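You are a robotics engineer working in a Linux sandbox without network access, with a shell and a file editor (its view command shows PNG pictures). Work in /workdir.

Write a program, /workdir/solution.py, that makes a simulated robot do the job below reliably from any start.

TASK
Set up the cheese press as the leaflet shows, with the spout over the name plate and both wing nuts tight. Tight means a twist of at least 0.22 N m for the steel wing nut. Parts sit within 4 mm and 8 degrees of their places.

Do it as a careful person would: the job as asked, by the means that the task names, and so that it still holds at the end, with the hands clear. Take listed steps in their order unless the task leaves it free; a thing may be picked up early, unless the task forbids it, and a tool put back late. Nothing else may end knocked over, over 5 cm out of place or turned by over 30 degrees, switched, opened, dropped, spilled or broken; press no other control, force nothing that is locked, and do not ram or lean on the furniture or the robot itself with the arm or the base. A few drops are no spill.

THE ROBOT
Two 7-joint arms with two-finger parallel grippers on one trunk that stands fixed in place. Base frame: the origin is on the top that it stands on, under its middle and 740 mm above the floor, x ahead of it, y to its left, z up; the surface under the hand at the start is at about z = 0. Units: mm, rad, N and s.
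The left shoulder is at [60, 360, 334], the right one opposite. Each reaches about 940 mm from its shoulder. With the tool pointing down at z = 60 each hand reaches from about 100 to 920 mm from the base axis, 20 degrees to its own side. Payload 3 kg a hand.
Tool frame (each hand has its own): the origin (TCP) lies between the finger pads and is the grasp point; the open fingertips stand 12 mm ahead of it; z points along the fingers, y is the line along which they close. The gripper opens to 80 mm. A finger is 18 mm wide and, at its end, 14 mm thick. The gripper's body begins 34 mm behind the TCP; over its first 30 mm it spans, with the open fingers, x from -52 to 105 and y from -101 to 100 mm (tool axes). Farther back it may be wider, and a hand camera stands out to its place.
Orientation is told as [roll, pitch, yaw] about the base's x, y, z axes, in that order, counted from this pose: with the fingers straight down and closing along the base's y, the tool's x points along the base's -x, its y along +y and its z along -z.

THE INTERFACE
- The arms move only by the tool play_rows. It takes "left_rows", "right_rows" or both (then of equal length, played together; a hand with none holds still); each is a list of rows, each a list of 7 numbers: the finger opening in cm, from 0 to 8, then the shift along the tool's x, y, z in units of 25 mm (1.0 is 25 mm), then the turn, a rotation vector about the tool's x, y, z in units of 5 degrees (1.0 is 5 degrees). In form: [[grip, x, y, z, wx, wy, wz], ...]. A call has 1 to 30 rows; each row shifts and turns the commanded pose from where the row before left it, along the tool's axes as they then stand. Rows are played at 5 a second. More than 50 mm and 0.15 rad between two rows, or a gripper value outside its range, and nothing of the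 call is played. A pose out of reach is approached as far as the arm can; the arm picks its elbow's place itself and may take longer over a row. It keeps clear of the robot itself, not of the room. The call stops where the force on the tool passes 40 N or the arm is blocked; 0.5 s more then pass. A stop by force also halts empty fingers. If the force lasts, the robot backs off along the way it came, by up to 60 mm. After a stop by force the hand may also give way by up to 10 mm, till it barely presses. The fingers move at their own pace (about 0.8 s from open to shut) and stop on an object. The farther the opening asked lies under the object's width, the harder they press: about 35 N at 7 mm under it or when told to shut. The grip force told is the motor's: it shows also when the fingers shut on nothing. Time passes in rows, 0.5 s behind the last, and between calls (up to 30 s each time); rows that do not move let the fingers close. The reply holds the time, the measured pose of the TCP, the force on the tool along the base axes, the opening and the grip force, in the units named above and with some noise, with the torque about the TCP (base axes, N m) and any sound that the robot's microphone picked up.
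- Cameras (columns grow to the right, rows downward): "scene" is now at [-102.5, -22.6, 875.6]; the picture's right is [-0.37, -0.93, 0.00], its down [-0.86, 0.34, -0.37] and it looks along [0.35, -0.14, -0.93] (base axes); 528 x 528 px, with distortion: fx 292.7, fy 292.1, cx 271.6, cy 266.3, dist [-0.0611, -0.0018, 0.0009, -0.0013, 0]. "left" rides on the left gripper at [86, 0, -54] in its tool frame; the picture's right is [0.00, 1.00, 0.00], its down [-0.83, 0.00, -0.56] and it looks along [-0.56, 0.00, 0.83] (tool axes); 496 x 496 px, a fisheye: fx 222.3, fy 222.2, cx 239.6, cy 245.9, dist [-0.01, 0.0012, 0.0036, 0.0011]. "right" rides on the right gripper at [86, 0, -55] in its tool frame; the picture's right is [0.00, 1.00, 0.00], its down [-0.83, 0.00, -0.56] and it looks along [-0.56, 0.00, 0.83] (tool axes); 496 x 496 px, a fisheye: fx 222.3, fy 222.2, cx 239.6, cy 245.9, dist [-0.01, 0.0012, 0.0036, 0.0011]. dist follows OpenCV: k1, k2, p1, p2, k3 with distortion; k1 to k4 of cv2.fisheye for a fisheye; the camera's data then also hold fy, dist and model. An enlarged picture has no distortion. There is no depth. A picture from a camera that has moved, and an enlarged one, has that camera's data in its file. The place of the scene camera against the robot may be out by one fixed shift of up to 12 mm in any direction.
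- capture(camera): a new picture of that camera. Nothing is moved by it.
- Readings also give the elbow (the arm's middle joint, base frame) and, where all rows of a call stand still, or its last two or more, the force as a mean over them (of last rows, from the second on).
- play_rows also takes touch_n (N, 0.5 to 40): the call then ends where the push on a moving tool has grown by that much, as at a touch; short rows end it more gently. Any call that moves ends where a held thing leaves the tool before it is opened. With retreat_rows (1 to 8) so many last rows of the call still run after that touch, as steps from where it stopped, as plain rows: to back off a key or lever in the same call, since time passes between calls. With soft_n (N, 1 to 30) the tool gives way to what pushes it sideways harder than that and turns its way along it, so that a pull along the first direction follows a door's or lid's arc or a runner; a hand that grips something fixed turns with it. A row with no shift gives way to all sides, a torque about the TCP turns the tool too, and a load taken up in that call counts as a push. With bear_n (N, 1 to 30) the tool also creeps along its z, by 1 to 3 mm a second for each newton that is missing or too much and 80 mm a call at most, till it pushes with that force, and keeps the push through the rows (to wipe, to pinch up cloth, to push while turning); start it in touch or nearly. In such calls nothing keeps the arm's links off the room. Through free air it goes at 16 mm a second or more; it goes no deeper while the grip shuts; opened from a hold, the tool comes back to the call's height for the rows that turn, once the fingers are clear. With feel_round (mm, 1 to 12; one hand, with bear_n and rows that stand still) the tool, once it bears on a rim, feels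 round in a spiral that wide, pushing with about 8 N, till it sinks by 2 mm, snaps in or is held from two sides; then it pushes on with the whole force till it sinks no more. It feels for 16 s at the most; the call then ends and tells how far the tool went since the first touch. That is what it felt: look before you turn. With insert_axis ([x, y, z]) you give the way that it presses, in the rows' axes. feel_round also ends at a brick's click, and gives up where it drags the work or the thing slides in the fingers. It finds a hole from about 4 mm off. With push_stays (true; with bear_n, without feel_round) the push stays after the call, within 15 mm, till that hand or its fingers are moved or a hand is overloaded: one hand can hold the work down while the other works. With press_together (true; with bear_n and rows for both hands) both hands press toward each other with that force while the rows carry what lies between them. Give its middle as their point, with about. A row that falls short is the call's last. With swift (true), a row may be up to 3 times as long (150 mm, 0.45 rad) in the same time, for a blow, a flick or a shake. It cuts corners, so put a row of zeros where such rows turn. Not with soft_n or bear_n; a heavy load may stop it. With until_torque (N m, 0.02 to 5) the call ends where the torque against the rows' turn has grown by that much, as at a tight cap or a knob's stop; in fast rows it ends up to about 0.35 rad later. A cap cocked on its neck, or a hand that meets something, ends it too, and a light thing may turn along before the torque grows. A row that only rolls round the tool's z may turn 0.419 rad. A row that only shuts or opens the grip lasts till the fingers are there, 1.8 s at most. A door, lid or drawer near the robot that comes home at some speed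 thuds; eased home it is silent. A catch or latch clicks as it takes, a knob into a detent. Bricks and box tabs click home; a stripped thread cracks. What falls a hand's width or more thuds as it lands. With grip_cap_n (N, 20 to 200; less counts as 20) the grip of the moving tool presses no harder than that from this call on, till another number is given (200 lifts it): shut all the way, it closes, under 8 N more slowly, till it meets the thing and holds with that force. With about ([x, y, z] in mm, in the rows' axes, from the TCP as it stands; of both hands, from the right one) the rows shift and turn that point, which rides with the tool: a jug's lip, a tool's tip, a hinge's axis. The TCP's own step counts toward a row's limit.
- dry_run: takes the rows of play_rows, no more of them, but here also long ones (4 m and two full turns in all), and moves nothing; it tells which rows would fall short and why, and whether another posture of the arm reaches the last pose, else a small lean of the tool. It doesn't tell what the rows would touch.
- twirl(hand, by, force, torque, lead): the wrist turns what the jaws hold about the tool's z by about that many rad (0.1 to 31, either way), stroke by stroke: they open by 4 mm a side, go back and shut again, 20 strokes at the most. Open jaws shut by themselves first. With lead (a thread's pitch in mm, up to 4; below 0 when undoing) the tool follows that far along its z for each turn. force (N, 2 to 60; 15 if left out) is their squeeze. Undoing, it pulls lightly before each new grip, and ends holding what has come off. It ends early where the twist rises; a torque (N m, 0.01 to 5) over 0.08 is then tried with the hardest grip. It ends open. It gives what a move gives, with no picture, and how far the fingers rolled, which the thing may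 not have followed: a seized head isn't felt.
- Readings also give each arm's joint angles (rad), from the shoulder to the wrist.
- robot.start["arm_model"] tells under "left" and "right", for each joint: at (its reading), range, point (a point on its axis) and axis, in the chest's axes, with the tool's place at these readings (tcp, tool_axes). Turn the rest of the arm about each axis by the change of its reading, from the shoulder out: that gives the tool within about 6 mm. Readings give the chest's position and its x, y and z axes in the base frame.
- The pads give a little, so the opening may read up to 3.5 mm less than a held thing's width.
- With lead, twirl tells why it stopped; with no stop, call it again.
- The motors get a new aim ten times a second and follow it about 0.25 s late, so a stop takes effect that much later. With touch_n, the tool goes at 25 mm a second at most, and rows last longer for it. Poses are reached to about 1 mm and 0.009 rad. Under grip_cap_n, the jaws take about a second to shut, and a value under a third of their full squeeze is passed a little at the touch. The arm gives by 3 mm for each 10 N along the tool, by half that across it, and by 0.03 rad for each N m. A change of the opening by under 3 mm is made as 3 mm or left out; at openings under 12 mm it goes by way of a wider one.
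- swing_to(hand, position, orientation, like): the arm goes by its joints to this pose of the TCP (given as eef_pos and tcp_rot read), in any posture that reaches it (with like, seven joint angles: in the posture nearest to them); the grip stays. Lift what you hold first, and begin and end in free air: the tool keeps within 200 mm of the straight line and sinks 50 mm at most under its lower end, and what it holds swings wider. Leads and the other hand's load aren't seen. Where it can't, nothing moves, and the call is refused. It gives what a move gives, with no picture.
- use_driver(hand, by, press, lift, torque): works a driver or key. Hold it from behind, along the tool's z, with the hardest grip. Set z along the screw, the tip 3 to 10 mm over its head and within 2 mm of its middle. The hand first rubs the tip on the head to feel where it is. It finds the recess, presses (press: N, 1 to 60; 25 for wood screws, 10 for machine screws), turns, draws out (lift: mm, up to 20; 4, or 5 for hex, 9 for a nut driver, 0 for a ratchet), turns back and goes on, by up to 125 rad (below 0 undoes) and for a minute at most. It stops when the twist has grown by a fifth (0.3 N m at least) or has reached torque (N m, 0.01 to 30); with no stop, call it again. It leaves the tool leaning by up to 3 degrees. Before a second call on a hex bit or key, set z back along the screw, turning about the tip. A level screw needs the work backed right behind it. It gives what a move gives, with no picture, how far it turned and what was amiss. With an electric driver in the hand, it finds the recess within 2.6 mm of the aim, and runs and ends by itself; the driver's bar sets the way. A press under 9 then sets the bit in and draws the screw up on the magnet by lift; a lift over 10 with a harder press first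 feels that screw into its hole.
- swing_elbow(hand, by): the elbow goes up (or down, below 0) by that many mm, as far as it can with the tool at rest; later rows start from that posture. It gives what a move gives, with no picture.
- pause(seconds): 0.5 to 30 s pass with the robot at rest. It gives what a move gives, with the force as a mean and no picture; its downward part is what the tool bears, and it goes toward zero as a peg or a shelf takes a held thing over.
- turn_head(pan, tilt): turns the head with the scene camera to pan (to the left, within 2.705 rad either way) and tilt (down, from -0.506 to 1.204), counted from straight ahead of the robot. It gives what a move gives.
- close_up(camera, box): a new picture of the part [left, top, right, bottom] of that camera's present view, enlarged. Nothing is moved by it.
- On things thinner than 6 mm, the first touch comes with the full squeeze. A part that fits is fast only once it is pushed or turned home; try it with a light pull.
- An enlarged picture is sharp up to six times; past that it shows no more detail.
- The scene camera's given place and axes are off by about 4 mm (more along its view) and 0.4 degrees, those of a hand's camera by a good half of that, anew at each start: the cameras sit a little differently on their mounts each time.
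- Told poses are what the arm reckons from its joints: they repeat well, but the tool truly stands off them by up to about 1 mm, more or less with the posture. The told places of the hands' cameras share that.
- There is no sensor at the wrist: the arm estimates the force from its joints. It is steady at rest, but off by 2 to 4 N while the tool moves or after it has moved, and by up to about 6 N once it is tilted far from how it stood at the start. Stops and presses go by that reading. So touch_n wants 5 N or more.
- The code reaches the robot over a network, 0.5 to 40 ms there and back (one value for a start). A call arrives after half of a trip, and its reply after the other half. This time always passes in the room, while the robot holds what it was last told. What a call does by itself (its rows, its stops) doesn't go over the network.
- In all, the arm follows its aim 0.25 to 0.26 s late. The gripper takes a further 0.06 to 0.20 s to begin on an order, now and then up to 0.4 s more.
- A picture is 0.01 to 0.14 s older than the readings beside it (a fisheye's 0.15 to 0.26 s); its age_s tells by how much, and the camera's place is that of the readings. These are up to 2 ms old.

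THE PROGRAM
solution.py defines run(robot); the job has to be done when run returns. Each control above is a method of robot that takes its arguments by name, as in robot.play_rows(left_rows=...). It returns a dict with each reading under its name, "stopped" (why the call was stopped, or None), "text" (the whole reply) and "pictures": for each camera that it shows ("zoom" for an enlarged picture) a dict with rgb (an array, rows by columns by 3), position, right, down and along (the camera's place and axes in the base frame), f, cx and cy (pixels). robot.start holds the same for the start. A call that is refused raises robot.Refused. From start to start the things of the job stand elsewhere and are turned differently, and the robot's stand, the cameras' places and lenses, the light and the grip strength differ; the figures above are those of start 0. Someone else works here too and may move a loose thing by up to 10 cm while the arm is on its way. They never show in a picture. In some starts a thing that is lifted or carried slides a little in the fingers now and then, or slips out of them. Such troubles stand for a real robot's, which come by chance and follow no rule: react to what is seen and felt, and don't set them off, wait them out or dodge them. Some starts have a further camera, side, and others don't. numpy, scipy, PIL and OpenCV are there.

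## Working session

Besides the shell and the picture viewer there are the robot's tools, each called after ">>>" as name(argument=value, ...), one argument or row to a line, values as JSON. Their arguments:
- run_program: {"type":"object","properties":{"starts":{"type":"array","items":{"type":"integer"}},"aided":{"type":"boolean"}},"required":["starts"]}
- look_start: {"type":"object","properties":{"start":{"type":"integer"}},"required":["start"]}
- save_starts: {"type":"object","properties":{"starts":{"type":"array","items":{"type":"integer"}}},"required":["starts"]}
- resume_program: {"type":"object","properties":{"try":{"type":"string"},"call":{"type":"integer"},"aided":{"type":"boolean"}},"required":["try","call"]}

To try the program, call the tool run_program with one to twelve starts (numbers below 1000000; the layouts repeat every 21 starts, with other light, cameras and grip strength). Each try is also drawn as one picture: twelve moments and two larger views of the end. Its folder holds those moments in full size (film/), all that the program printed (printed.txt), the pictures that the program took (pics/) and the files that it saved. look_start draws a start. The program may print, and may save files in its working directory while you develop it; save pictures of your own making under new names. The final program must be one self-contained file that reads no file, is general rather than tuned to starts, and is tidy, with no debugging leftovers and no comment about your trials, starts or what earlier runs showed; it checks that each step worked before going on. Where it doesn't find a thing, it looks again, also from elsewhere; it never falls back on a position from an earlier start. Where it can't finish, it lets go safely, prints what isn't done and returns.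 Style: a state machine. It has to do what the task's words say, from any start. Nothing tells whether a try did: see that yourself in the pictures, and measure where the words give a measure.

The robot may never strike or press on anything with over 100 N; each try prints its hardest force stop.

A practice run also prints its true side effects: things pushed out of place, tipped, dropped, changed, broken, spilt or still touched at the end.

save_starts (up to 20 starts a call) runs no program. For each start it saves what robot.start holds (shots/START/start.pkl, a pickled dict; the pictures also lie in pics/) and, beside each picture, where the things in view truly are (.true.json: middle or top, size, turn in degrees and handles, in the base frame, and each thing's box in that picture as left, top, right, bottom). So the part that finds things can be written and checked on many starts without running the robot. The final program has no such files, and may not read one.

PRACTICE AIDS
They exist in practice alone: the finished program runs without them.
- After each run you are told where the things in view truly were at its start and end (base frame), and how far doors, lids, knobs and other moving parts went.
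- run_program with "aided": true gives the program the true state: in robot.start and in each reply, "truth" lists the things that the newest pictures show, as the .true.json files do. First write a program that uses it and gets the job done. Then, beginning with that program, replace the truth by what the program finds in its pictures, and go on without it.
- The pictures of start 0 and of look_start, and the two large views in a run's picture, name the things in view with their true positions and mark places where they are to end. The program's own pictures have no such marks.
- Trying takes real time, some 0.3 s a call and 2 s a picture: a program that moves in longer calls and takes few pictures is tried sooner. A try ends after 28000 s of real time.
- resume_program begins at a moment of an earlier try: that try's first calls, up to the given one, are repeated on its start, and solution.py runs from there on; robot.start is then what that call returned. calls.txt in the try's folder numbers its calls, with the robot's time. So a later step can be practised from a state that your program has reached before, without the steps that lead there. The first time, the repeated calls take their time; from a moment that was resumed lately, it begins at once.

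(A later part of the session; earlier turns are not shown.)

```bash
cd /workdir; wc -l src/*; cat mk.sh; cat src/a_head.py src/b_kin.py src/c_hand.py
```

```text
   118 src/a_head.py
   166 src/b_kin.py
   139 src/c_hand.py
   231 src/d_plan.py
   144 src/e_shape.py
   200 src/f_see.py
   181 src/g_kind.py
   178 src/h_find.py
   195 src/i_room.py
   731 src/j_job.py
  2283 total
#!/bin/sh
# usage: sh mk.sh [dev files...]
cd /workdir
python3 - "$@" <<'PY'
import glob,sys
parts=[open(f).read().rstrip('\n') for f in sorted(glob.glob('src/*.py'))]+[open('dev/'+f).read() for f in sys.argv[1:]]
open('solution.py','w').write('\n\n\n'.join(parts)+'\n')
PY
"""Sets up the cheese press: tray, hoop, follower, pusher, beam, two springs and two wing nuts.

Units are mm, rad and N; poses are (position, rotation matrix) in the base frame.
"""
from contextlib import suppress
from dataclasses import dataclass, field
from enum import Enum, auto

import cv2
import numpy as np
from scipy.spatial.transform import Rotation

# ---------------------------------------------------------------------------------------------
# Sizes of the parts
# ---------------------------------------------------------------------------------------------
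BOARD_HALF, BOARD_TOP = (125.0, 85.0), 32.0
ROD_X, ROD_R, ROD_TOP = 88.0, 4.0, 220.0
PEGS, PEG_TOP = [(x, y, 0.0) for x in (-51, 51) for y in (-51, 51)], 44.0
TRAY_R, TRAY_TOP, TRAY_FLOOR, SPOUT_END = 66.0, 20.0, 4.0, 94.0
HOOP_R, HOOP_WALL, HOOP_TOP, CURD_TOP = 46.0, 3.0, 75.0, 48.0
DISC_R, DISC_TOP, KNOB_R, KNOB_TOP = 41.4, 11.5, 11.7, 35.0
PUSHER_R, PUSHER_TOP = 20.8, 52.0
BEAM_HALF, BEAM_TOP, BEAM_HOLE_R = (110.0, 17.0), 22.0, 4.5
SPRING_R, SPRING_BORE_R, SPRING_TOP = 9.0, 4.7, 32.0
BOSS_R, BOSS_TOP, WING_GRIP, WING_HALF = 8.4, 11.5, 16.5, 2.1

UP = np.array([0.0, 0.0, 1.0])
TOOL_DOWN = np.diag([-1.0, 1.0, -1.0])


class Trouble(Exception):
    """A step did not work; the state machine decides what to try next."""


class Hindered(Trouble):
    """An arm was stopped, or fell short of its aim."""

    def __init__(self, hand, why):
        super().__init__(f"the {hand.side} arm was hindered: {why}")
        self.hand = hand


class Refusal(Trouble):
    """The robot refused a call, and nothing moved."""


# ---------------------------------------------------------------------------------------------
# Geometry
# ---------------------------------------------------------------------------------------------
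def turn(axis, angle):
    return Rotation.from_rotvec(np.asarray(axis, float) * angle).as_matrix()


def yawed(angle):
    return turn(UP, angle)


def tool_down(yaw, lean=0.0):
    """Fingers down; a positive lean lifts the camera and swings the fingers toward its side."""
    return yawed(yaw) @ TOOL_DOWN @ turn((0, 1, 0), lean)


def turn_between(a, b):
    """The rotation vector from a to b, in the axes of a."""
    return Rotation.from_matrix(a.T @ b).as_rotvec()


def wrap(angle, period=2 * np.pi):
    return (angle + period / 2) % period - period / 2


def heading(vector):
    return np.arctan2(vector[1], vector[0])


def unit(vector):
    return vector / np.linalg.norm(vector, axis=-1, keepdims=True)


def at_height(point, z):
    return np.array([point[0], point[1], z], float)


def circle(radius, z, count, x=0.0, y=0.0):
    angle = np.arange(count) * 2 * np.pi / count
    return np.column_stack([x + radius * np.cos(angle), y + radius * np.sin(angle), np.full(count, z)])


@dataclass
class Pose:
    p: np.ndarray
    R: np.ndarray

    def __matmul__(self, other):
        return Pose(self.p + self.R @ other.p, self.R @ other.R)

    def apply(self, points):
        return np.asarray(points, float) @ self.R.T + self.p

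    def inverse(self):
        return Pose(-self.R.T @ self.p, self.R.T)

    def shifted(self, by):
        return Pose(self.p + by, self.R)

    def apart(self, other):
        """The distance and the angle to the other pose."""
        return np.linalg.norm(self.p - other.p), np.linalg.norm(turn_between(self.R, other.R))

    @property
    def yaw(self):
        return heading(self.R[:, 0])


def flat(x, y, z=0.0, yaw=0.0):
    return Pose(np.array([x, y, z], float), yawed(yaw))


# ---------------------------------------------------------------------------------------------
# The arms: kinematics and shape (the right arm at zero readings; the left is its mirror image)
# ---------------------------------------------------------------------------------------------
SHOULDER = np.array([60.0, -360.0, 334.0])
JOINT_POINTS = np.array([[0, 0, 0], [0, 0, 0], [0, 0, 316], [82.5, 0, 316], [0, 0, 700], [0, 0, 700],
                         [-88, 0, 807]])
JOINT_AXES = np.array([[0, 0, 1], [0, 1, 0]] * 3 + [[0, 0, 1]], float)
TCP_AT_ZERO = np.array([-88.0, 0.0, 907.0])
# Balls that fill the links: joint, centre, radius.
LINK_BALLS = np.array([
    (0, 0, -80, 0, 56), (0, 0, -30, 0, 58), (0, 0, -35, -70, 58), (0, 0, 0, -130, 58),
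    (1, 0, 30, 0, 58), (1, 0, 80, 0, 56), (1, 0, 35, 70, 58), (1, 0, 0, 130, 58), (1, 0, 0, 180, 57),
    (2, 0, 0, 235, 58), (2, 40, 35, 280, 56), (2, 82, 60, 316, 56), (2, 82, 20, 316, 56),
    (3, 82, -20, 316, 56), (3, 82, -60, 316, 56), (3, 40, -35, 350, 56), (3, 0, 0, 400, 58),
    (4, 0, 0, 455, 58), (4, 0, 20, 500, 54), (4, 0, 62, 545, 42), (4, 0, 82, 590, 36),
    (4, 0, 88, 635, 38), (4, 0, 82, 700, 50), (4, 0, 35, 700, 50),
    (5, 0, -5, 700, 50), (5, -45, 0, 700, 44), (5, -88, 0, 662, 48), (5, -88, 0, 700, 47),
    (5, -88, 0, 738, 46), (6, -88, 0, 772, 47)], float)
# Balls that fill the gripper, in its tool frame: body, its edges, plugs, rear box and camera.
HAND_BALLS = np.array(
    [(0, y, z, 22) for y in np.linspace(-80, 80, 7) for z in (-56, -88)]
    + [(x, y, -42, 8) for x in (-12, 12) for y in np.linspace(-93, 93, 7)]
    + [(0, -66, -128, 23), (0, 66, -128, 23), (0, -90, -112, 15), (0, 90, -112, 15)]
    + [(-42, y, z, 11) for y in (-7, 7) for z in (-53, -72)]
    + [(95, 0, -66, 19), (74, 0, -77, 8), (60, 0, -83, 8), (46, 0, -89, 8)], float)
WHOLE_HAND = np.array([(0, -55, -75, 62), (0, 55, -75, 62), (80, 0, -70, 35), (0, 0, -15, 55)], float)
# One finger: x, distance out from its pad, z, radius.
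FINGER_BALLS = np.array([(-3, 7, 5, 7), (3, 7, 5, 7), (0, 8, -6, 9), (0, 13, -16, 11), (0, 16, -27, 12)], float)


class Chain:
    """Kinematics of one arm, for many postures at once."""

    def __init__(self, side, limits):
        self.mirror = np.array([1.0, 1.0 if side == "right" else -1.0, 1.0])
        self.shoulder = SHOULDER * self.mirror
        self.points = JOINT_POINTS * self.mirror + self.shoulder
        self.axes = JOINT_AXES * self.mirror * self.mirror[1]
        self.tcp = TCP_AT_ZERO * self.mirror + self.shoulder
        self.low, self.high = np.array(limits, float).T

    def links(self, q):
        rot, shift = np.tile(np.eye(3), (len(q), 1, 1)), np.zeros((len(q), 3))
        rots, shifts = [], []
        for joint, (point, axis) in enumerate(zip(self.points, self.axes)):
            skew = np.cross(np.eye(3), axis)
            angle = q[:, joint, None, None]
            step = np.eye(3) + np.sin(angle) * skew + (1 - np.cos(angle)) * (skew @ skew)
            shift = shift + np.einsum("nij,nj->ni", rot, point - step @ point)
            rot = rot @ step
            rots.append(rot)
            shifts.append(shift)
        return np.stack(rots, 1), np.stack(shifts, 1)

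    def tool(self, q):
        rots, shifts = self.links(q)
        return rots[:, 6] @ self.tcp + shifts[:, 6], rots[:, 6]

    def pose(self, q):
        p, rot = self.tool(q[None])
        return Pose(p[0], rot[0])

    def balls(self, q, carried):
        """Centres of the link balls, followed by those of the balls carried in the tool frame."""
        rots, shifts = self.links(q)
        link = LINK_BALLS[:, 0].astype(int)
        centres = LINK_BALLS[:, 1:4] * self.mirror + self.shoulder
        arm = np.einsum("nkij,kj->nki", rots[:, link], centres) + shifts[:, link]
        tool = (carried[:, :3] + self.tcp) @ rots[:, 6].transpose(0, 2, 1) + shifts[:, 6, None]
        return np.concatenate([arm, tool], 1)

    def solve(self, q, p, rot, steps):
        """Least-motion steps from the postures q toward the poses; tells which have arrived."""
        for step in range(steps + 1):
            rots, shifts = self.links(q)
            tip = rots[:, 6] @ self.tcp + shifts[:, 6]
            off = Rotation.from_matrix(rot @ rots[:, 6].transpose(0, 2, 1)).as_rotvec()
            error = np.hstack([(p - tip) / 300, off])
            if step == steps:
                return q, np.linalg.norm(error, axis=1) < 2e-3
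            axes = np.einsum("nkij,kj->nki", rots, self.axes)
            levers = tip[:, None] - np.einsum("nkij,kj->nki", rots, self.points) - shifts
            jac = np.concatenate([np.cross(axes, levers) / 300, axes], 2)
            weights = np.linalg.solve(jac.transpose(0, 2, 1) @ jac + 1e-3 * np.eye(6), error[..., None])
            change = (jac @ weights)[..., 0]
            change /= np.maximum(1, np.abs(change).max(1, keepdims=True) / 0.5)
            q = np.clip(q + change, self.low, self.high)

    def guesses(self, p, rot):
        """Postures from which to solve for each pose, and the pose that each is meant for.

        The elbow is up or swung to either side; close to the shoulder the forearm is also rolled.
        """
        wrist = (p - 207 * rot[:, :, 2] - self.shoulder) * self.mirror
        radius = np.hypot(wrist[:, 0], wrist[:, 1])
        plain = [(swing, np.nan) for swing in (0, -0.4, 0.4, -0.8, 0.8, -1.25, 1.25, -1.7, 1.7)]
        rolled = [(swing, roll) for swing in (0, -0.5, 0.5) for roll in (-2.5, -1.8, -1.0, 1.0, 1.8, 2.5)]
        index, swing, roll = np.array([(k, *seed) for k in range(len(p))
                                       for seed in (plain + rolled if radius[k] < 400 else plain)]).T
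        index, free = index.astype(int), np.isnan(roll)
        q = np.zeros((len(index), 7))
        q[:, 0] = np.arctan2(wrist[index, 1], wrist[index, 0]) + swing
        q[:, 0] -= np.where(free, 0, np.arctan2(88 * np.sin(roll), radius[index] - 88 * np.cos(roll)))
        q[:, 1] = np.where(free, (radius[index] - 480) / 330, 0.1)
        q[:, 2] = -swing
        q[:, 3] = np.where(free, np.clip(2.35 - 1.3 * q[:, 1], 0.8, 2.9), 2.9)
        q = np.clip(q, self.low, self.high)
        mirror = np.diag(self.mirror)
        rest = mirror @ self.links(q)[0][:, 3].transpose(0, 2, 1) @ rot[index] @ mirror
        q[:, 4] = np.where(free, np.arctan2(rest[:, 1, 2], rest[:, 0, 2]), roll)
        q[:, 4] -= np.where(free & (np.abs(q[:, 4]) > 2.0) & (rest[:, 2, 2] > 0.75), np.pi * np.sign(q[:, 4]), 0)
        rest = Rotation.from_rotvec(-q[:, 4, None] * UP).as_matrix() @ rest
        q[:, 5] = np.arctan2(rest[:, 0, 2], rest[:, 2, 2])
        middle = (self.low[6] + self.high[6]) / 2
        q[:, 6] = middle + wrap(np.arctan2(rest[:, 1, 0], rest[:, 1, 1]) - middle)
        return np.clip(q, self.low, self.high), index

    def follow(self, q, p, rot, count):
        """The postures that straight rows from q to the poses pass through, and which get there."""
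        start, start_rot = self.tool(q)
        spin = Rotation.from_matrix(start_rot.transpose(0, 2, 1) @ rot).as_rotvec()
        path, reached = [q], np.ones(len(q), bool)
        for part in np.arange(1, count + 1) / count:
            aim = start_rot @ Rotation.from_rotvec(spin * part).as_matrix()
            q, there = self.solve(q, start + (p - start) * part, aim, 3)
            path.append(q)
            reached &= there
        return np.stack(path, 1), reached

    def slack(self, q):
        """How far each posture is from a joint's end or from the stretched arm."""
        return np.minimum(np.minimum(q - self.low, self.high - q).min(-1), q[..., 3] - 0.62)


def prism(x, y, z0, z1, radius, half=(0.0, 0.0), yaw=0.0, taper=0.0):
    """An upright solid whose plan is a rectangle grown by the radius; with taper, its -y side slopes back."""
    return (x, y, yaw, half[0], half[1], radius, z0, z1, taper)


def prism_distance(points, prisms):
    """Distance from each point to the nearest of the prisms."""
    nearest = np.full(points.shape[:-1], 1e3, np.float32)
    x, y, z = np.moveaxis(points.astype(np.float32), -1, 0)
    for cx, cy, yaw, hx, hy, radius, z0, z1, taper in np.array(prisms, np.float32).reshape(-1, 9):
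        span = hx + hy + radius + 110
        close = (z < z1 + 110) & (np.abs(x - cx) < span) & (np.abs(y - cy) < span)
        dx, dy, dz = x[close] - cx, y[close] - cy, np.maximum(z0 - z[close], z[close] - z1)
        u = np.abs(dx * np.cos(yaw) + dy * np.sin(yaw)) - hx
        v = dy * np.cos(yaw) - dx * np.sin(yaw)
        v = np.maximum(v - hy, (taper * z[close] - hy - v) / np.hypot(1, taper))
        side = np.hypot(np.maximum(u, 0), np.maximum(v, 0)) + np.minimum(np.maximum(u, v), 0) - radius
        distance = np.hypot(np.maximum(side, 0), np.maximum(dz, 0)) + np.minimum(np.maximum(side, dz), 0)
        nearest[close] = np.minimum(nearest[close], distance)
    return nearest


def prism_round(points, z0, z1, margin):
    """The upright box or cylinder that holds the points more closely."""
    plan = points[:, :2].astype(np.float32)
    centre, radius = cv2.minEnclosingCircle(plan)
    middle, size, angle = cv2.minAreaRect(plan)
    if np.pi * radius ** 2 < size[0] * size[1]:
        return prism(*centre, z0, z1, radius + margin)
    return prism(*middle, z0, z1, margin, np.array(size) / 2, np.radians(angle))


# ---------------------------------------------------------------------------------------------
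# Talking to the robot
# ---------------------------------------------------------------------------------------------
class Link:
    """Calls the robot and keeps its newest readings."""

    def __init__(self, robot):
        self.robot = robot
        self.readings = robot.start

    def call(self, name, **arguments):
        try:
            reply = getattr(self.robot, name)(**arguments)
        except self.robot.Refused as refusal:
            raise Refusal(f"{name} was refused: {refusal}") from None
        if "left_eef_pos" in reply:
            self.readings = reply
        return reply


@dataclass
class Load:
    """What the planner needs of a hand: its gap, balls round what it holds, and how far that may be tipped."""
    gap: float
    balls: np.ndarray = field(default_factory=lambda: np.zeros((0, 4)))
    tilt: float = np.pi


class Hand:
    """One arm with its gripper."""

    def __init__(self, link, side):
        self.link, self.side = link, side
        self.chain = Chain(side, link.readings["arm_model"][side]["range"])
        self.opening = 80.0
        self.load = Load(self.opening)
        self.aim = self.pose

    def read(self, name):
        return np.array(self.link.readings[f"{self.side}_{name}"], float)

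    @property
    def pose(self):
        return Pose(self.read("eef_pos"), Rotation.from_euler("xyz", self.read("tcp_rot")).as_matrix() @ TOOL_DOWN)

    @property
    def q(self):
        return self.read("joint angles")

    @property
    def gap(self):
        return float(self.read("finger_gap"))

    @property
    def squeeze(self):
        return float(self.read("grasp_force"))

    def row(self, shift=(0, 0, 0), spin=(0, 0, 0)):
        return [self.opening / 10, *(float(s) / 25 for s in shift), *(float(np.degrees(s)) / 5 for s in spin)]

    def play(self, rows, **options):
        """Plays the rows, and keeps track of the commanded pose from which the next ones count; tells of a stop."""
        for first in range(0, len(rows), 30):
            batch = rows[first:first + 30]
            reply = self.link.call("play_rows", **{f"{self.side}_rows": batch}, **options)
            if reply["stopped"]:
                self.aim = self.pose
                return reply["stopped"]
            if "out of reach" in reply["text"]:
                self.aim = self.pose
                raise Hindered(self, "it fell short of its aim")
            for row in batch:
                self.aim = self.aim @ Pose(np.array(row[1:4]) * 25, turn(row[4:], np.radians(5)))
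        return None

    def rows_to(self, goal, step, swivel=0.13):
        """Rows along the straight way to the goal; fast ones begin and end at half the pace."""
        shift, spin = goal.p - self.aim.p, turn_between(self.aim.R, goal.R)
        count = int(np.ceil(max(np.linalg.norm(shift) / step, np.linalg.norm(spin) / swivel, 1)))
        parts = np.array([0.5] + [1.0] * (count - 1) + [0.5] if count > 1 and step > 6 else [1.0] * count) / count
        rows, rot = [], self.aim.R
        for part in parts:
            rows.append(self.row(rot.T @ shift * part, spin * part))
            rot = rot @ turn(spin, part)
        return rows

    def move(self, goal, step=30.0):
        """Goes straight to the goal through free air."""
        if stop := self.play(self.rows_to(goal, step)):
            raise Hindered(self, stop)

    def settle(self, goal, within=0.5, step=25.0):
        """Goes to the goal and takes out what is left over."""
        self.move(goal, step)
        for _ in range(2):
            off, twist = goal.p - self.pose.p, turn_between(self.pose.R, goal.R)
            if np.linalg.norm(off) < within and np.linalg.norm(twist) < 0.016 * within:
                break
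            self.move(self.aim @ Pose(self.aim.R.T @ off * 0.8, turn(twist, 0.6)))

    def rise(self, z, step=25.0):
        if z > self.aim.p[2] + 1:
            self.move(self.at_height(z), step)

    def feel_down(self, goal, step=4.0, force=6.0):
        """Lowers the tool to the goal or till it touches; a touch counts once it is felt twice at one place."""
        for attempt in range(4):
            before = self.pose.p[2]
            stop = self.play(self.rows_to(goal, step), touch_n=force)
            if stop and "left the tool" in stop:
                raise Hindered(self, stop)
            if not stop or self.pose.p[2] < goal.p[2] + 1 or (attempt and before - self.pose.p[2] < 3):
                return
            self.move(self.aim.shifted(UP * 1.5))

    def at_height(self, z):
        """The commanded pose, raised or lowered."""
        return Pose(at_height(self.aim.p, z), self.aim.R)

    def roll(self, angle, pace, **options):
        """Rolls the tool about its z, clockwise seen from behind it; tells why it stopped, if it did."""
        count = int(abs(angle) / pace) + 1
        return self.play([self.row(spin=(0, 0, angle / count))] * count, **options)

    def jaws(self, opening):
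        self.opening = float(np.clip(opening, 0, 80))
        self.play([self.row()])
        self.load = Load(self.gap)

    def swing(self, q):
        goal = self.chain.pose(q)
        angles = Rotation.from_matrix(goal.R @ TOOL_DOWN).as_euler("xyz")
        reply = self.link.call("swing_to", hand=self.side, position=goal.p.tolist(), orientation=angles.tolist(),
                               like=q.tolist())
        self.aim = self.pose if reply["stopped"] else goal
        if reply["stopped"]:
            raise Hindered(self, reply["stopped"])
```

```bash
cd /workdir; cat src/d_plan.py src/e_shape.py
```

```text
# ---------------------------------------------------------------------------------------------
# Planning: postures and ways that keep clear of the room
# ---------------------------------------------------------------------------------------------
PARK = np.array([0.0, -0.28, 0.0, 1.57, 0.0, 2.2, 0.0])
# Postures of the idle arm: parked, or raised with its shoulder turned out of the way.
IDLE = [PARK, *(np.array([yaw, -0.3, 0.0, 1.0, 0.0, 1.6, 0.0]) for yaw in (1.1, -1.1))]
LEAST_CLEARANCE = 3.0
# The mast with its foot, bracket and head, and the feet of the arms with the room that the robot keeps round them.
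ROBOT_SOLIDS = [prism(0, 0, 0, 96, 56), prism(-22, 0, 64, 118, 14, (86, 18)), prism(-90, 0, 784, 1000, 106),
                *(prism(-0.22 * (z - 90), 0, z, z + 60, 27) for z in range(100, 400, 60)),
                prism(-130, 0, 400, 800, 31, (50, 0)),
                *(solid for y in (-360, 360) for solid in (
                    prism(-8, y, 0, 26, 14, (77, 83)), prism(-20, y, 0, 138, 34, (55, 50)),
                    prism(60, y, 0, 180, 97), prism(60, y, 48, 150, 101)))]


@dataclass
class Reach:
    """A posture from which one of the asked ways can be played as straight rows."""
    hand: Hand
    index: int
    entry: np.ndarray
    idle: np.ndarray
    cost: float

    def cost_from(self, q):
        return self.cost + joint_distance(self.entry, q)


def joint_distance(a, b):
    """The cost of going from one posture to another; rolling the forearm over costs most."""
    change = np.abs(a - b)
    return 0.08 * change.sum(-1) + 1.5 * np.maximum(0, change[..., 4] - 1.5)


class Planner:
    def __init__(self, hands):
        self.hands = hands
        self.solids = {}
        self.shunned = []
        self.random = np.random.default_rng(0)

    def other(self, hand):
        return next(h for h in self.hands if h is not hand)

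    def clearance(self, hand, q, load, touches=(), other=PARK):
        """The least room round the arm in each posture. Fingers and load may meet the things in touches."""
        fingers = np.vstack([FINGER_BALLS + (0, load.gap / 2, 0, 0)] * 2)
        fingers[len(FINGER_BALLS):, 1] *= -1
        carried = np.vstack([HAND_BALLS, fingers, load.balls])
        centres = hand.chain.balls(q, carried)
        radii = np.r_[LINK_BALLS[:, 4], carried[:, 3]]
        links, body = len(LINK_BALLS), len(LINK_BALLS) + len(HAND_BALLS)
        joint = LINK_BALLS[:, 0]
        margin = np.r_[np.where(joint < 5, 12.0, 5.0), np.zeros(len(carried))]

        firm = [solid for name, solids in self.solids.items() if name not in touches for solid in solids]
        room = prism_distance(centres, firm)
        room[:, :body] = np.minimum(room[:, :body], prism_distance(
            centres[:, :body], [solid for name in touches for solid in self.solids.get(name, ())]))
        above = slice(0, body if "table" in touches else None)
        room[:, above] = np.minimum(room[:, above], centres[:, above, 2])

        wrist, trunk, forearm = links - 8, int((joint < 2).sum()), int((joint < 5).sum())
        room[:, trunk:] = np.minimum(room[:, trunk:], prism_distance(centres[:, trunk:], ROBOT_SOLIDS))
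        least = (room - radii - margin).min(1)

        def apart(own, others, their_radii):
            a, b = centres[:, own].astype(np.float32), others.astype(np.float32)
            square = (a * a).sum(2)[:, :, None] + (b * b).sum(2)[:, None] - 2 * a @ b.transpose(0, 2, 1)
            return (np.sqrt(np.maximum(square, 0)) - their_radii.astype(np.float32)).min(2) - radii[own]

        mate = self.other(hand).chain.balls(other[None], WHOLE_HAND)
        return np.min([least, (apart(slice(None), mate, np.r_[LINK_BALLS[:, 4], WHOLE_HAND[:, 3]]) - margin).min(1) - 16,
                       apart(slice(wrist, None), centres[:, :trunk], radii[:trunk]).min(1) - 13,
                       apart(slice(links, None), centres[:, trunk:forearm], radii[trunk:forearm]).min(1) + 5], 0)

    def reaches(self, hand, ways, load, touches=(), costs=None, idle=PARK):
        """Ranks postures for the ways. Each way lists poses from its innermost one out to its entry."""
        if not ways:
            return []
        chain = hand.chain
        p = np.array([[pose.p for pose in way] for way in ways])
        rot = np.array([[pose.R for pose in way] for way in ways])
        q, index = chain.guesses(p[:, 0], rot[:, 0])
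        q, good = chain.solve(q, p[index, 0], rot[index, 0], 14)
        good &= chain.slack(q) > 0.04
        q, index = q[good], index[good]
        if len(q):
            good = self.clearance(hand, q, load, touches, idle) > LEAST_CLEARANCE
            q, index = q[good], index[good]
        path = q[:, None]
        for leg in range(1, p.shape[1]):
            if not len(path):
                break
            length = np.linalg.norm(p[:, leg] - p[:, leg - 1], axis=1).max() / 30
            angle = np.linalg.norm(turn_between(rot[0, leg - 1], rot[0, leg])) / 0.2
            more, good = chain.follow(path[:, -1], p[index, leg], rot[index, leg], int(max(length, angle)) + 1)
            good &= chain.slack(more).min(1) > 0.04
            path, index = np.concatenate([path, more[:, 1:]], 1)[good], index[good]
        if not len(path):
            return []
        room = self.clearance(hand, path.reshape(-1, 7), load, touches, idle).reshape(len(path), -1).min(1)
        key, entry = path[:, 0], path[:, -1]
        cost = (np.maximum(0, 28 - room) ** 2 / 120 + 25 * np.maximum(0, 0.35 - chain.slack(path).min(1)) ** 2
                + 0.35 * key[:, 2] ** 2 + 0.2 * key[:, 4] ** 2)
        for pose in (pose for own, pose in self.shunned if own is hand):
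            away = (((p - pose.p) / 90) ** 2).sum(2) + 12 * ((rot - pose.R) ** 2).sum((2, 3))
            cost += 12 * np.exp(-away.min(1))[index]
        if costs is not None:
            cost += np.asarray(costs)[index]
        return [Reach(hand, index[k], entry[k], idle, cost[k]) for k in np.argsort(cost) if room[k] > LEAST_CLEARANCE]

    def route(self, hand, start, goal, load, other=PARK):
        """Postures that lead from the start to the goal by straight moves of the joints, or None."""
        chain, ends = hand.chain, np.array([start, goal])
        end_p, end_rot = chain.tool(ends)
        end_room = self.clearance(hand, ends, load, other=other) - 2
        if end_room[1] < -5:
            return None
        steepest = np.cos(min(np.pi, np.arccos(np.clip(-end_rot[:, 2, 2].max(), -1, 1)) + load.tilt))

        def free(q, room):
            p, rot = chain.tool(q)
            need = (end_room + room ** 2 / 2700 * np.linalg.norm(p[:, None] - end_p, axis=2)).min(1)
            clear = self.clearance(hand, q, load, other=other) >= np.minimum(need, room)
            return clear & (-rot[:, 2, 2] >= steepest) & (p[:, 2] > end_p[:, 2].min() - 25)

        def free_legs(starts, stops, room):
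            starts, stops = np.broadcast_arrays(np.atleast_2d(starts), np.atleast_2d(stops))
            good = np.ones(len(starts), bool)
            for step in (0.3, 0.03):
                legs = [np.linspace(a, b, int(np.abs(b - a).max() / step) + 2) for a, b in zip(starts[good], stops[good])]
                if legs:
                    firsts = np.cumsum([0] + [len(leg) for leg in legs[:-1]])
                    good[good] = np.logical_and.reduceat(free(np.vstack(legs), room), firsts)
            return good

        def length(a, b):
            return np.linalg.norm((a - b) * (1, 1, 1, 1, 0.5, 0.5, 0.2), axis=-1)

        rises = np.tile([60.0, 140, 220, 300, 380], 2)[:, None] * UP
        lifted = chain.follow(ends.repeat(5, 0), end_p.repeat(5, 0) + rises, end_rot.repeat(5, 0), 6)[0][:, -1]
        for room, count, spread in ((20, 12, 0.15), (18, 70, 0.3), (10, 140, 0.5), (5, 240, 0.7)):
            if free_legs(*ends, room)[0]:
                return list(ends)
            first, last = lifted[self.random.integers(0, 5, count)], lifted[self.random.integers(5, 10, count)]
            vias = first + (last - first) * self.random.random((count, 1)) + self.random.normal(0, spread, (count, 7))
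            if len(load.balls):
                p, rot = chain.tool(vias)
                vias = chain.solve(vias, p, np.array([tool_down(heading(-r[:, 0])) for r in rot]), 3)[0]
            vias = np.vstack([lifted, np.clip(vias, chain.low + 0.1, chain.high - 0.1)])
            vias = vias[free(vias, room)]
            if not len(vias):
                continue
            near, far = free_legs(ends[0], vias, room), free_legs(vias, goal, room)
            pairs = np.array([(a, b) for a in np.flatnonzero(near) for b in np.flatnonzero(far)], int).reshape(-1, 2)
            a, b = vias[pairs[:, 0]], vias[pairs[:, 1]]
            order = np.argsort(length(ends[0], a) + length(a, b) + length(b, goal) + 0.5 * (pairs[:, 0] != pairs[:, 1]))
            for batch in np.array_split(order[:160], 8):
                for k in batch[free_legs(a[batch], b[batch], room)]:
                    return [ends[0], a[k], b[k], goal]
        return None

    def leg(self, hand, goal, halvings=3):
        """Swings along a checked leg, in halves where it bows or is refused; tells whether the arm kept to it."""
        p = hand.chain.tool(np.linspace(hand.q, goal, 13))[0]
        bow = np.linalg.norm(p - np.linspace(p[0], p[-1], 13), axis=1).max()
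        if not halvings or (bow < 130 and min(p[0, 2], p[-1, 2]) - p[:, 2].min() < 30):
            try:
                hand.swing(goal)
                return np.abs(hand.q - goal).max() < 0.35
            except Refusal:
                if not halvings:
                    hand.move(hand.chain.pose(goal))
                    return np.abs(hand.q - goal).max() < 0.35
        return self.leg(hand, (hand.q + goal) / 2, halvings - 1) and self.leg(hand, goal, halvings - 1)

    def travel(self, hand, goal):
        """Takes the arm to the posture, planning anew where it strays."""
        for _ in range(3):
            way = self.route(hand, hand.q, goal, hand.load, self.other(hand).q)
            if way is None:
                break
            if all(self.leg(hand, b) for a, b in zip(way, way[1:]) if np.abs(a - b).max() > 0.01):
                return
            if np.abs(hand.q - goal).max() < 0.7 and hand.pose.apart(hand.chain.pose(goal))[0] < 5:
                return
        raise Refusal(f"no free way for the {hand.side} arm")

    def enter(self, reaches, near=None):
        """Takes an arm to the entry of the best reach that it can get to, with the other arm out of the way."""
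        for reach in sorted(reaches, key=lambda r: r.cost_from(r.hand.q if near is None else near))[:5]:
            try:
                self.send_off(self.other(reach.hand), reach.idle)
                self.travel(reach.hand, reach.entry)
                return reach
            except Refusal:
                continue
        raise Refusal("no arm can get there")

    def allows(self, hand, goal, touches):
        """Whether straight rows from where the arm stands get to the goal, and keep clear."""
        path, there = hand.chain.follow(hand.q[None], goal.p[None], goal.R[None], 5)
        return (there[0] and hand.chain.slack(path).min() > 0.02
                and self.clearance(hand, path[0], hand.load, touches, self.other(hand).q).min() > LEAST_CLEARANCE)

    def headroom(self, hand):
        """How far the hand should go straight up to get clear of all round it."""
        rises = np.arange(0, 281, 20.0)
        goals = hand.pose.p + rises[:, None] * UP
        path = hand.chain.follow(hand.q[None], goals[-1:], hand.pose.R[None], len(rises) - 1)[0][0]
        room = self.clearance(hand, path, hand.load, other=self.other(hand).q)
        bulk = self.clearance(hand, path, hand.load, list(self.solids.keys() - {"room"}), self.other(hand).q)
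        there = (np.linalg.norm(hand.chain.tool(path)[0] - goals, axis=1) < 2) & (bulk > min(bulk[0] - 2, 3))
        there = np.logical_and.accumulate(there)
        return rises[(np.minimum(room, 25) + 0.2 * np.minimum(rises, 80) - 0.01 * rises - 1e3 * ~there).argmax()]

    def park(self, hand, posture=PARK):
        if np.abs(hand.q - posture).max() > 0.1:
            self.travel(hand, posture)

    def send_off(self, hand, posture=PARK):
        """Parks the arm; the other one gives way first if it has to."""
        try:
            self.park(hand, posture)
        except Refusal:
            self.park(self.other(hand))
            self.park(hand, posture)


# ---------------------------------------------------------------------------------------------
# Shapes: the edges that a camera sees of a thing, and what the thing hides
# ---------------------------------------------------------------------------------------------
ORIGIN = flat(0, 0)
NONE = np.zeros(3)


def edge_rows(points, tangents, face_a, face_b, radius=0.0, weight=1.0):
    """Edge samples: place, direction, the normals of both faces, rounding and weight."""
    columns = [np.broadcast_to(v, (len(points), 3)) for v in (points, tangents, face_a, face_b)]
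    return np.column_stack([*columns, np.full(len(points), radius), np.full(len(points), weight)])


def line(a, b, face_a, face_b, step, radius=0.0, weight=1.0):
    a, b = np.array(a, float), np.array(b, float)
    count = max(2, round(np.linalg.norm(b - a) / step))
    points = a + (b - a) * ((np.arange(count) + 0.5) / count)[:, None]
    return edge_rows(points, unit(b - a), face_a, face_b, radius, weight)


def ring(radius, z, step, outward=1, upward=1, rounding=0.0, weight=1.0):
    spokes = circle(1, 0, max(12, round(2 * np.pi * radius / step)))
    return edge_rows(spokes * radius + UP * z, np.cross(UP, spokes), UP * upward, spokes * outward, rounding, weight)


def walls(outline, z0, z1):
    """The planes (normal, offset) that bound a convex upright solid."""
    corners = np.column_stack([outline[:, :2], np.zeros(len(outline))])
    normals = unit(np.cross(np.roll(corners, -1, 0) - corners, UP))
    return np.vstack([np.column_stack([normals, (normals * corners).sum(1)]), (0, 0, 1, z1), (0, 0, -1, -z0)])


@dataclass
class Shape:
    edges: np.ndarray
    solids: list
    hulls: list

    def __add__(self, other):
        return Shape(np.vstack([self.edges, other.edges]), self.solids + other.solids, self.hulls + other.hulls)

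    def at(self, pose):
        edges = self.edges.copy()
        edges[:, :12] = (edges[:, :12].reshape(-1, 3) @ pose.R.T).reshape(-1, 12)
        edges[:, :3] += pose.p

        def moved(planes):
            normals = planes[:, :3] @ pose.R.T
            return np.column_stack([normals, planes[:, 3] + normals @ pose.p])

        return Shape(edges, [[moved(planes) for planes in solid] for solid in self.solids],
                     [pose.apply(hull) for hull in self.hulls])

    @property
    def corners(self):
        return np.vstack(self.hulls)

    def hides(self, eye, points):
        """Which of the points lie behind the shape. A solid is its outer planes, then those of its hollow."""
        hidden = np.zeros(len(points), bool)
        for solid in self.solids:
            spans = []
            for planes, slack in zip(solid, (-0.4, 0.4)):
                rate = (points - eye) @ planes[:, :3].T + 1e-9
                cross = (planes[:, 3] + slack - planes[:, :3] @ eye) / rate
                spans.append((np.where(rate < 0, cross, 0).max(1), np.where(rate > 0, cross, 1).min(1, initial=1)))
            (enter, leave), hollow = spans[0], spans[1:]
            hit = enter < leave
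            for hollow_enter, hollow_leave in hollow:
                hit &= (hollow_enter > enter) | (hollow_leave < leave)
            hidden |= hit
        return hidden

    def outline(self, eye, cover):
        """The edge samples seen from the eye, their directions along and across, weights, and which are rims."""
        points, tangents, face_a, face_b = np.split(self.edges[:, :12], 4, 1)
        radius, weight = self.edges[:, 12:13], self.edges[:, 13]
        toward = eye - points
        toward -= tangents * (toward * tangents).sum(1, keepdims=True)
        distance = np.linalg.norm(toward, axis=1, keepdims=True)
        toward /= distance
        facing = np.stack([(face_a * toward).sum(1), (face_b * toward).sum(1)])
        rim = facing.min(0) <= 0
        across = np.cross(tangents, toward)
        across[(across * (face_a + face_b)).sum(1) < 0] *= -1
        slant = np.minimum(radius / distance, 1)
        points = points + radius * np.where(rim[:, None], toward * slant + across * np.sqrt(1 - slant ** 2),
                                            (face_a + face_b) / np.sqrt(2))
        seen = (facing.max(0) >= 0) & (distance[:, 0] > radius[:, 0] + 1)
        seen[seen] = ~(self + cover).hides(eye, points[seen])
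        weight = weight * np.where(rim, 1.0, 0.5)
        return points[seen], tangents[seen], across[seen], weight[seen], rim[seen]


NOTHING = Shape(np.zeros((0, 14)), [], [])


def together(shapes):
    return sum(shapes, NOTHING)


def marks(*edges):
    return Shape(np.vstack(edges), [], [])


def slab(outline, z0, z1, step, rounding=0.0):
    """An upright solid over a convex, anticlockwise outline, grown by the rounding."""
    outline = np.array(outline, float)
    planes, edges = walls(outline, z0, z1), []
    sides = planes[:-2, :3]
    for a, b, side, before in zip(outline, np.roll(outline, -1, 0), sides, np.roll(sides, 1, 0)):
        edges += [line((*a, z), (*b, z), UP * way, side, step, rounding) for z, way in ((z0, -1), (z1, 1))]
        if z1 - z0 > step:
            edges.append(line((*a, z0), (*a, z1), side, before, step, rounding))
    planes[:, 3] += 0.6 * rounding
    hull = np.array([(*corner, z) for corner in outline for z in (z0, z1)])
    return Shape(np.vstack(edges), [[planes]], [hull])


def box(x, y, z, step, rounding=0.0):
    """A box over the ranges x, y and z."""
    (x0, x1), (y0, y1), (z0, z1) = np.array([x, y, z], float) + (rounding, -rounding)
    return slab([(x0, y0), (x1, y0), (x1, y1), (x0, y1)], z0, z1, step, rounding)


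def drum(radius, z0, z1, step, rounding=0.0, bore=0.0, floor=0.0):
    """An upright cylinder, hollow down to the floor if it has a bore."""
    edges = [ring(radius - rounding, z0 + rounding, step, 1, -1, rounding),
             ring(radius - rounding, z1 - rounding, step, 1, 1, rounding),
             line(UP * z0, UP * z1, NONE, NONE, step, radius), line(UP * z1, UP * z0, NONE, NONE, step, radius)]
    solid = [walls(circle(radius - 0.4 * rounding, 0, 24), z0 + 0.4 * rounding, z1 - 0.4 * rounding)]
    if bore:
        edges.append(ring(bore, z1, step, -1))
        solid.append(walls(circle(bore * 1.01, 0, 24), floor, z1 + 5))
    return Shape(np.vstack(edges), [solid], [np.vstack([circle(radius, z, 16) for z in (z0, z1)])])


def gripper_shape(gap):
    """The gripper's body and fingers in the tool frame, a little oversize."""
    pad = gap / 2
    finger = (box((-10.5, 10.5), (pad - 0.5, pad + 15), (-8, 13.5), 99)
              + slab([(pad + 7, -6), (pad + 12, -36), (pad + 30, -36), (pad + 30, -20), (pad + 17, -6)], -12, 12, 99)
              .at(Pose(NONE, np.array([[0, 0, 1], [1, 0, 0], [0, 1, 0]], float))))
    return box((-23, 23), (-103, 103), (-110, -32), 99) + finger + finger.at(flat(0, 0, 0, np.pi))
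```

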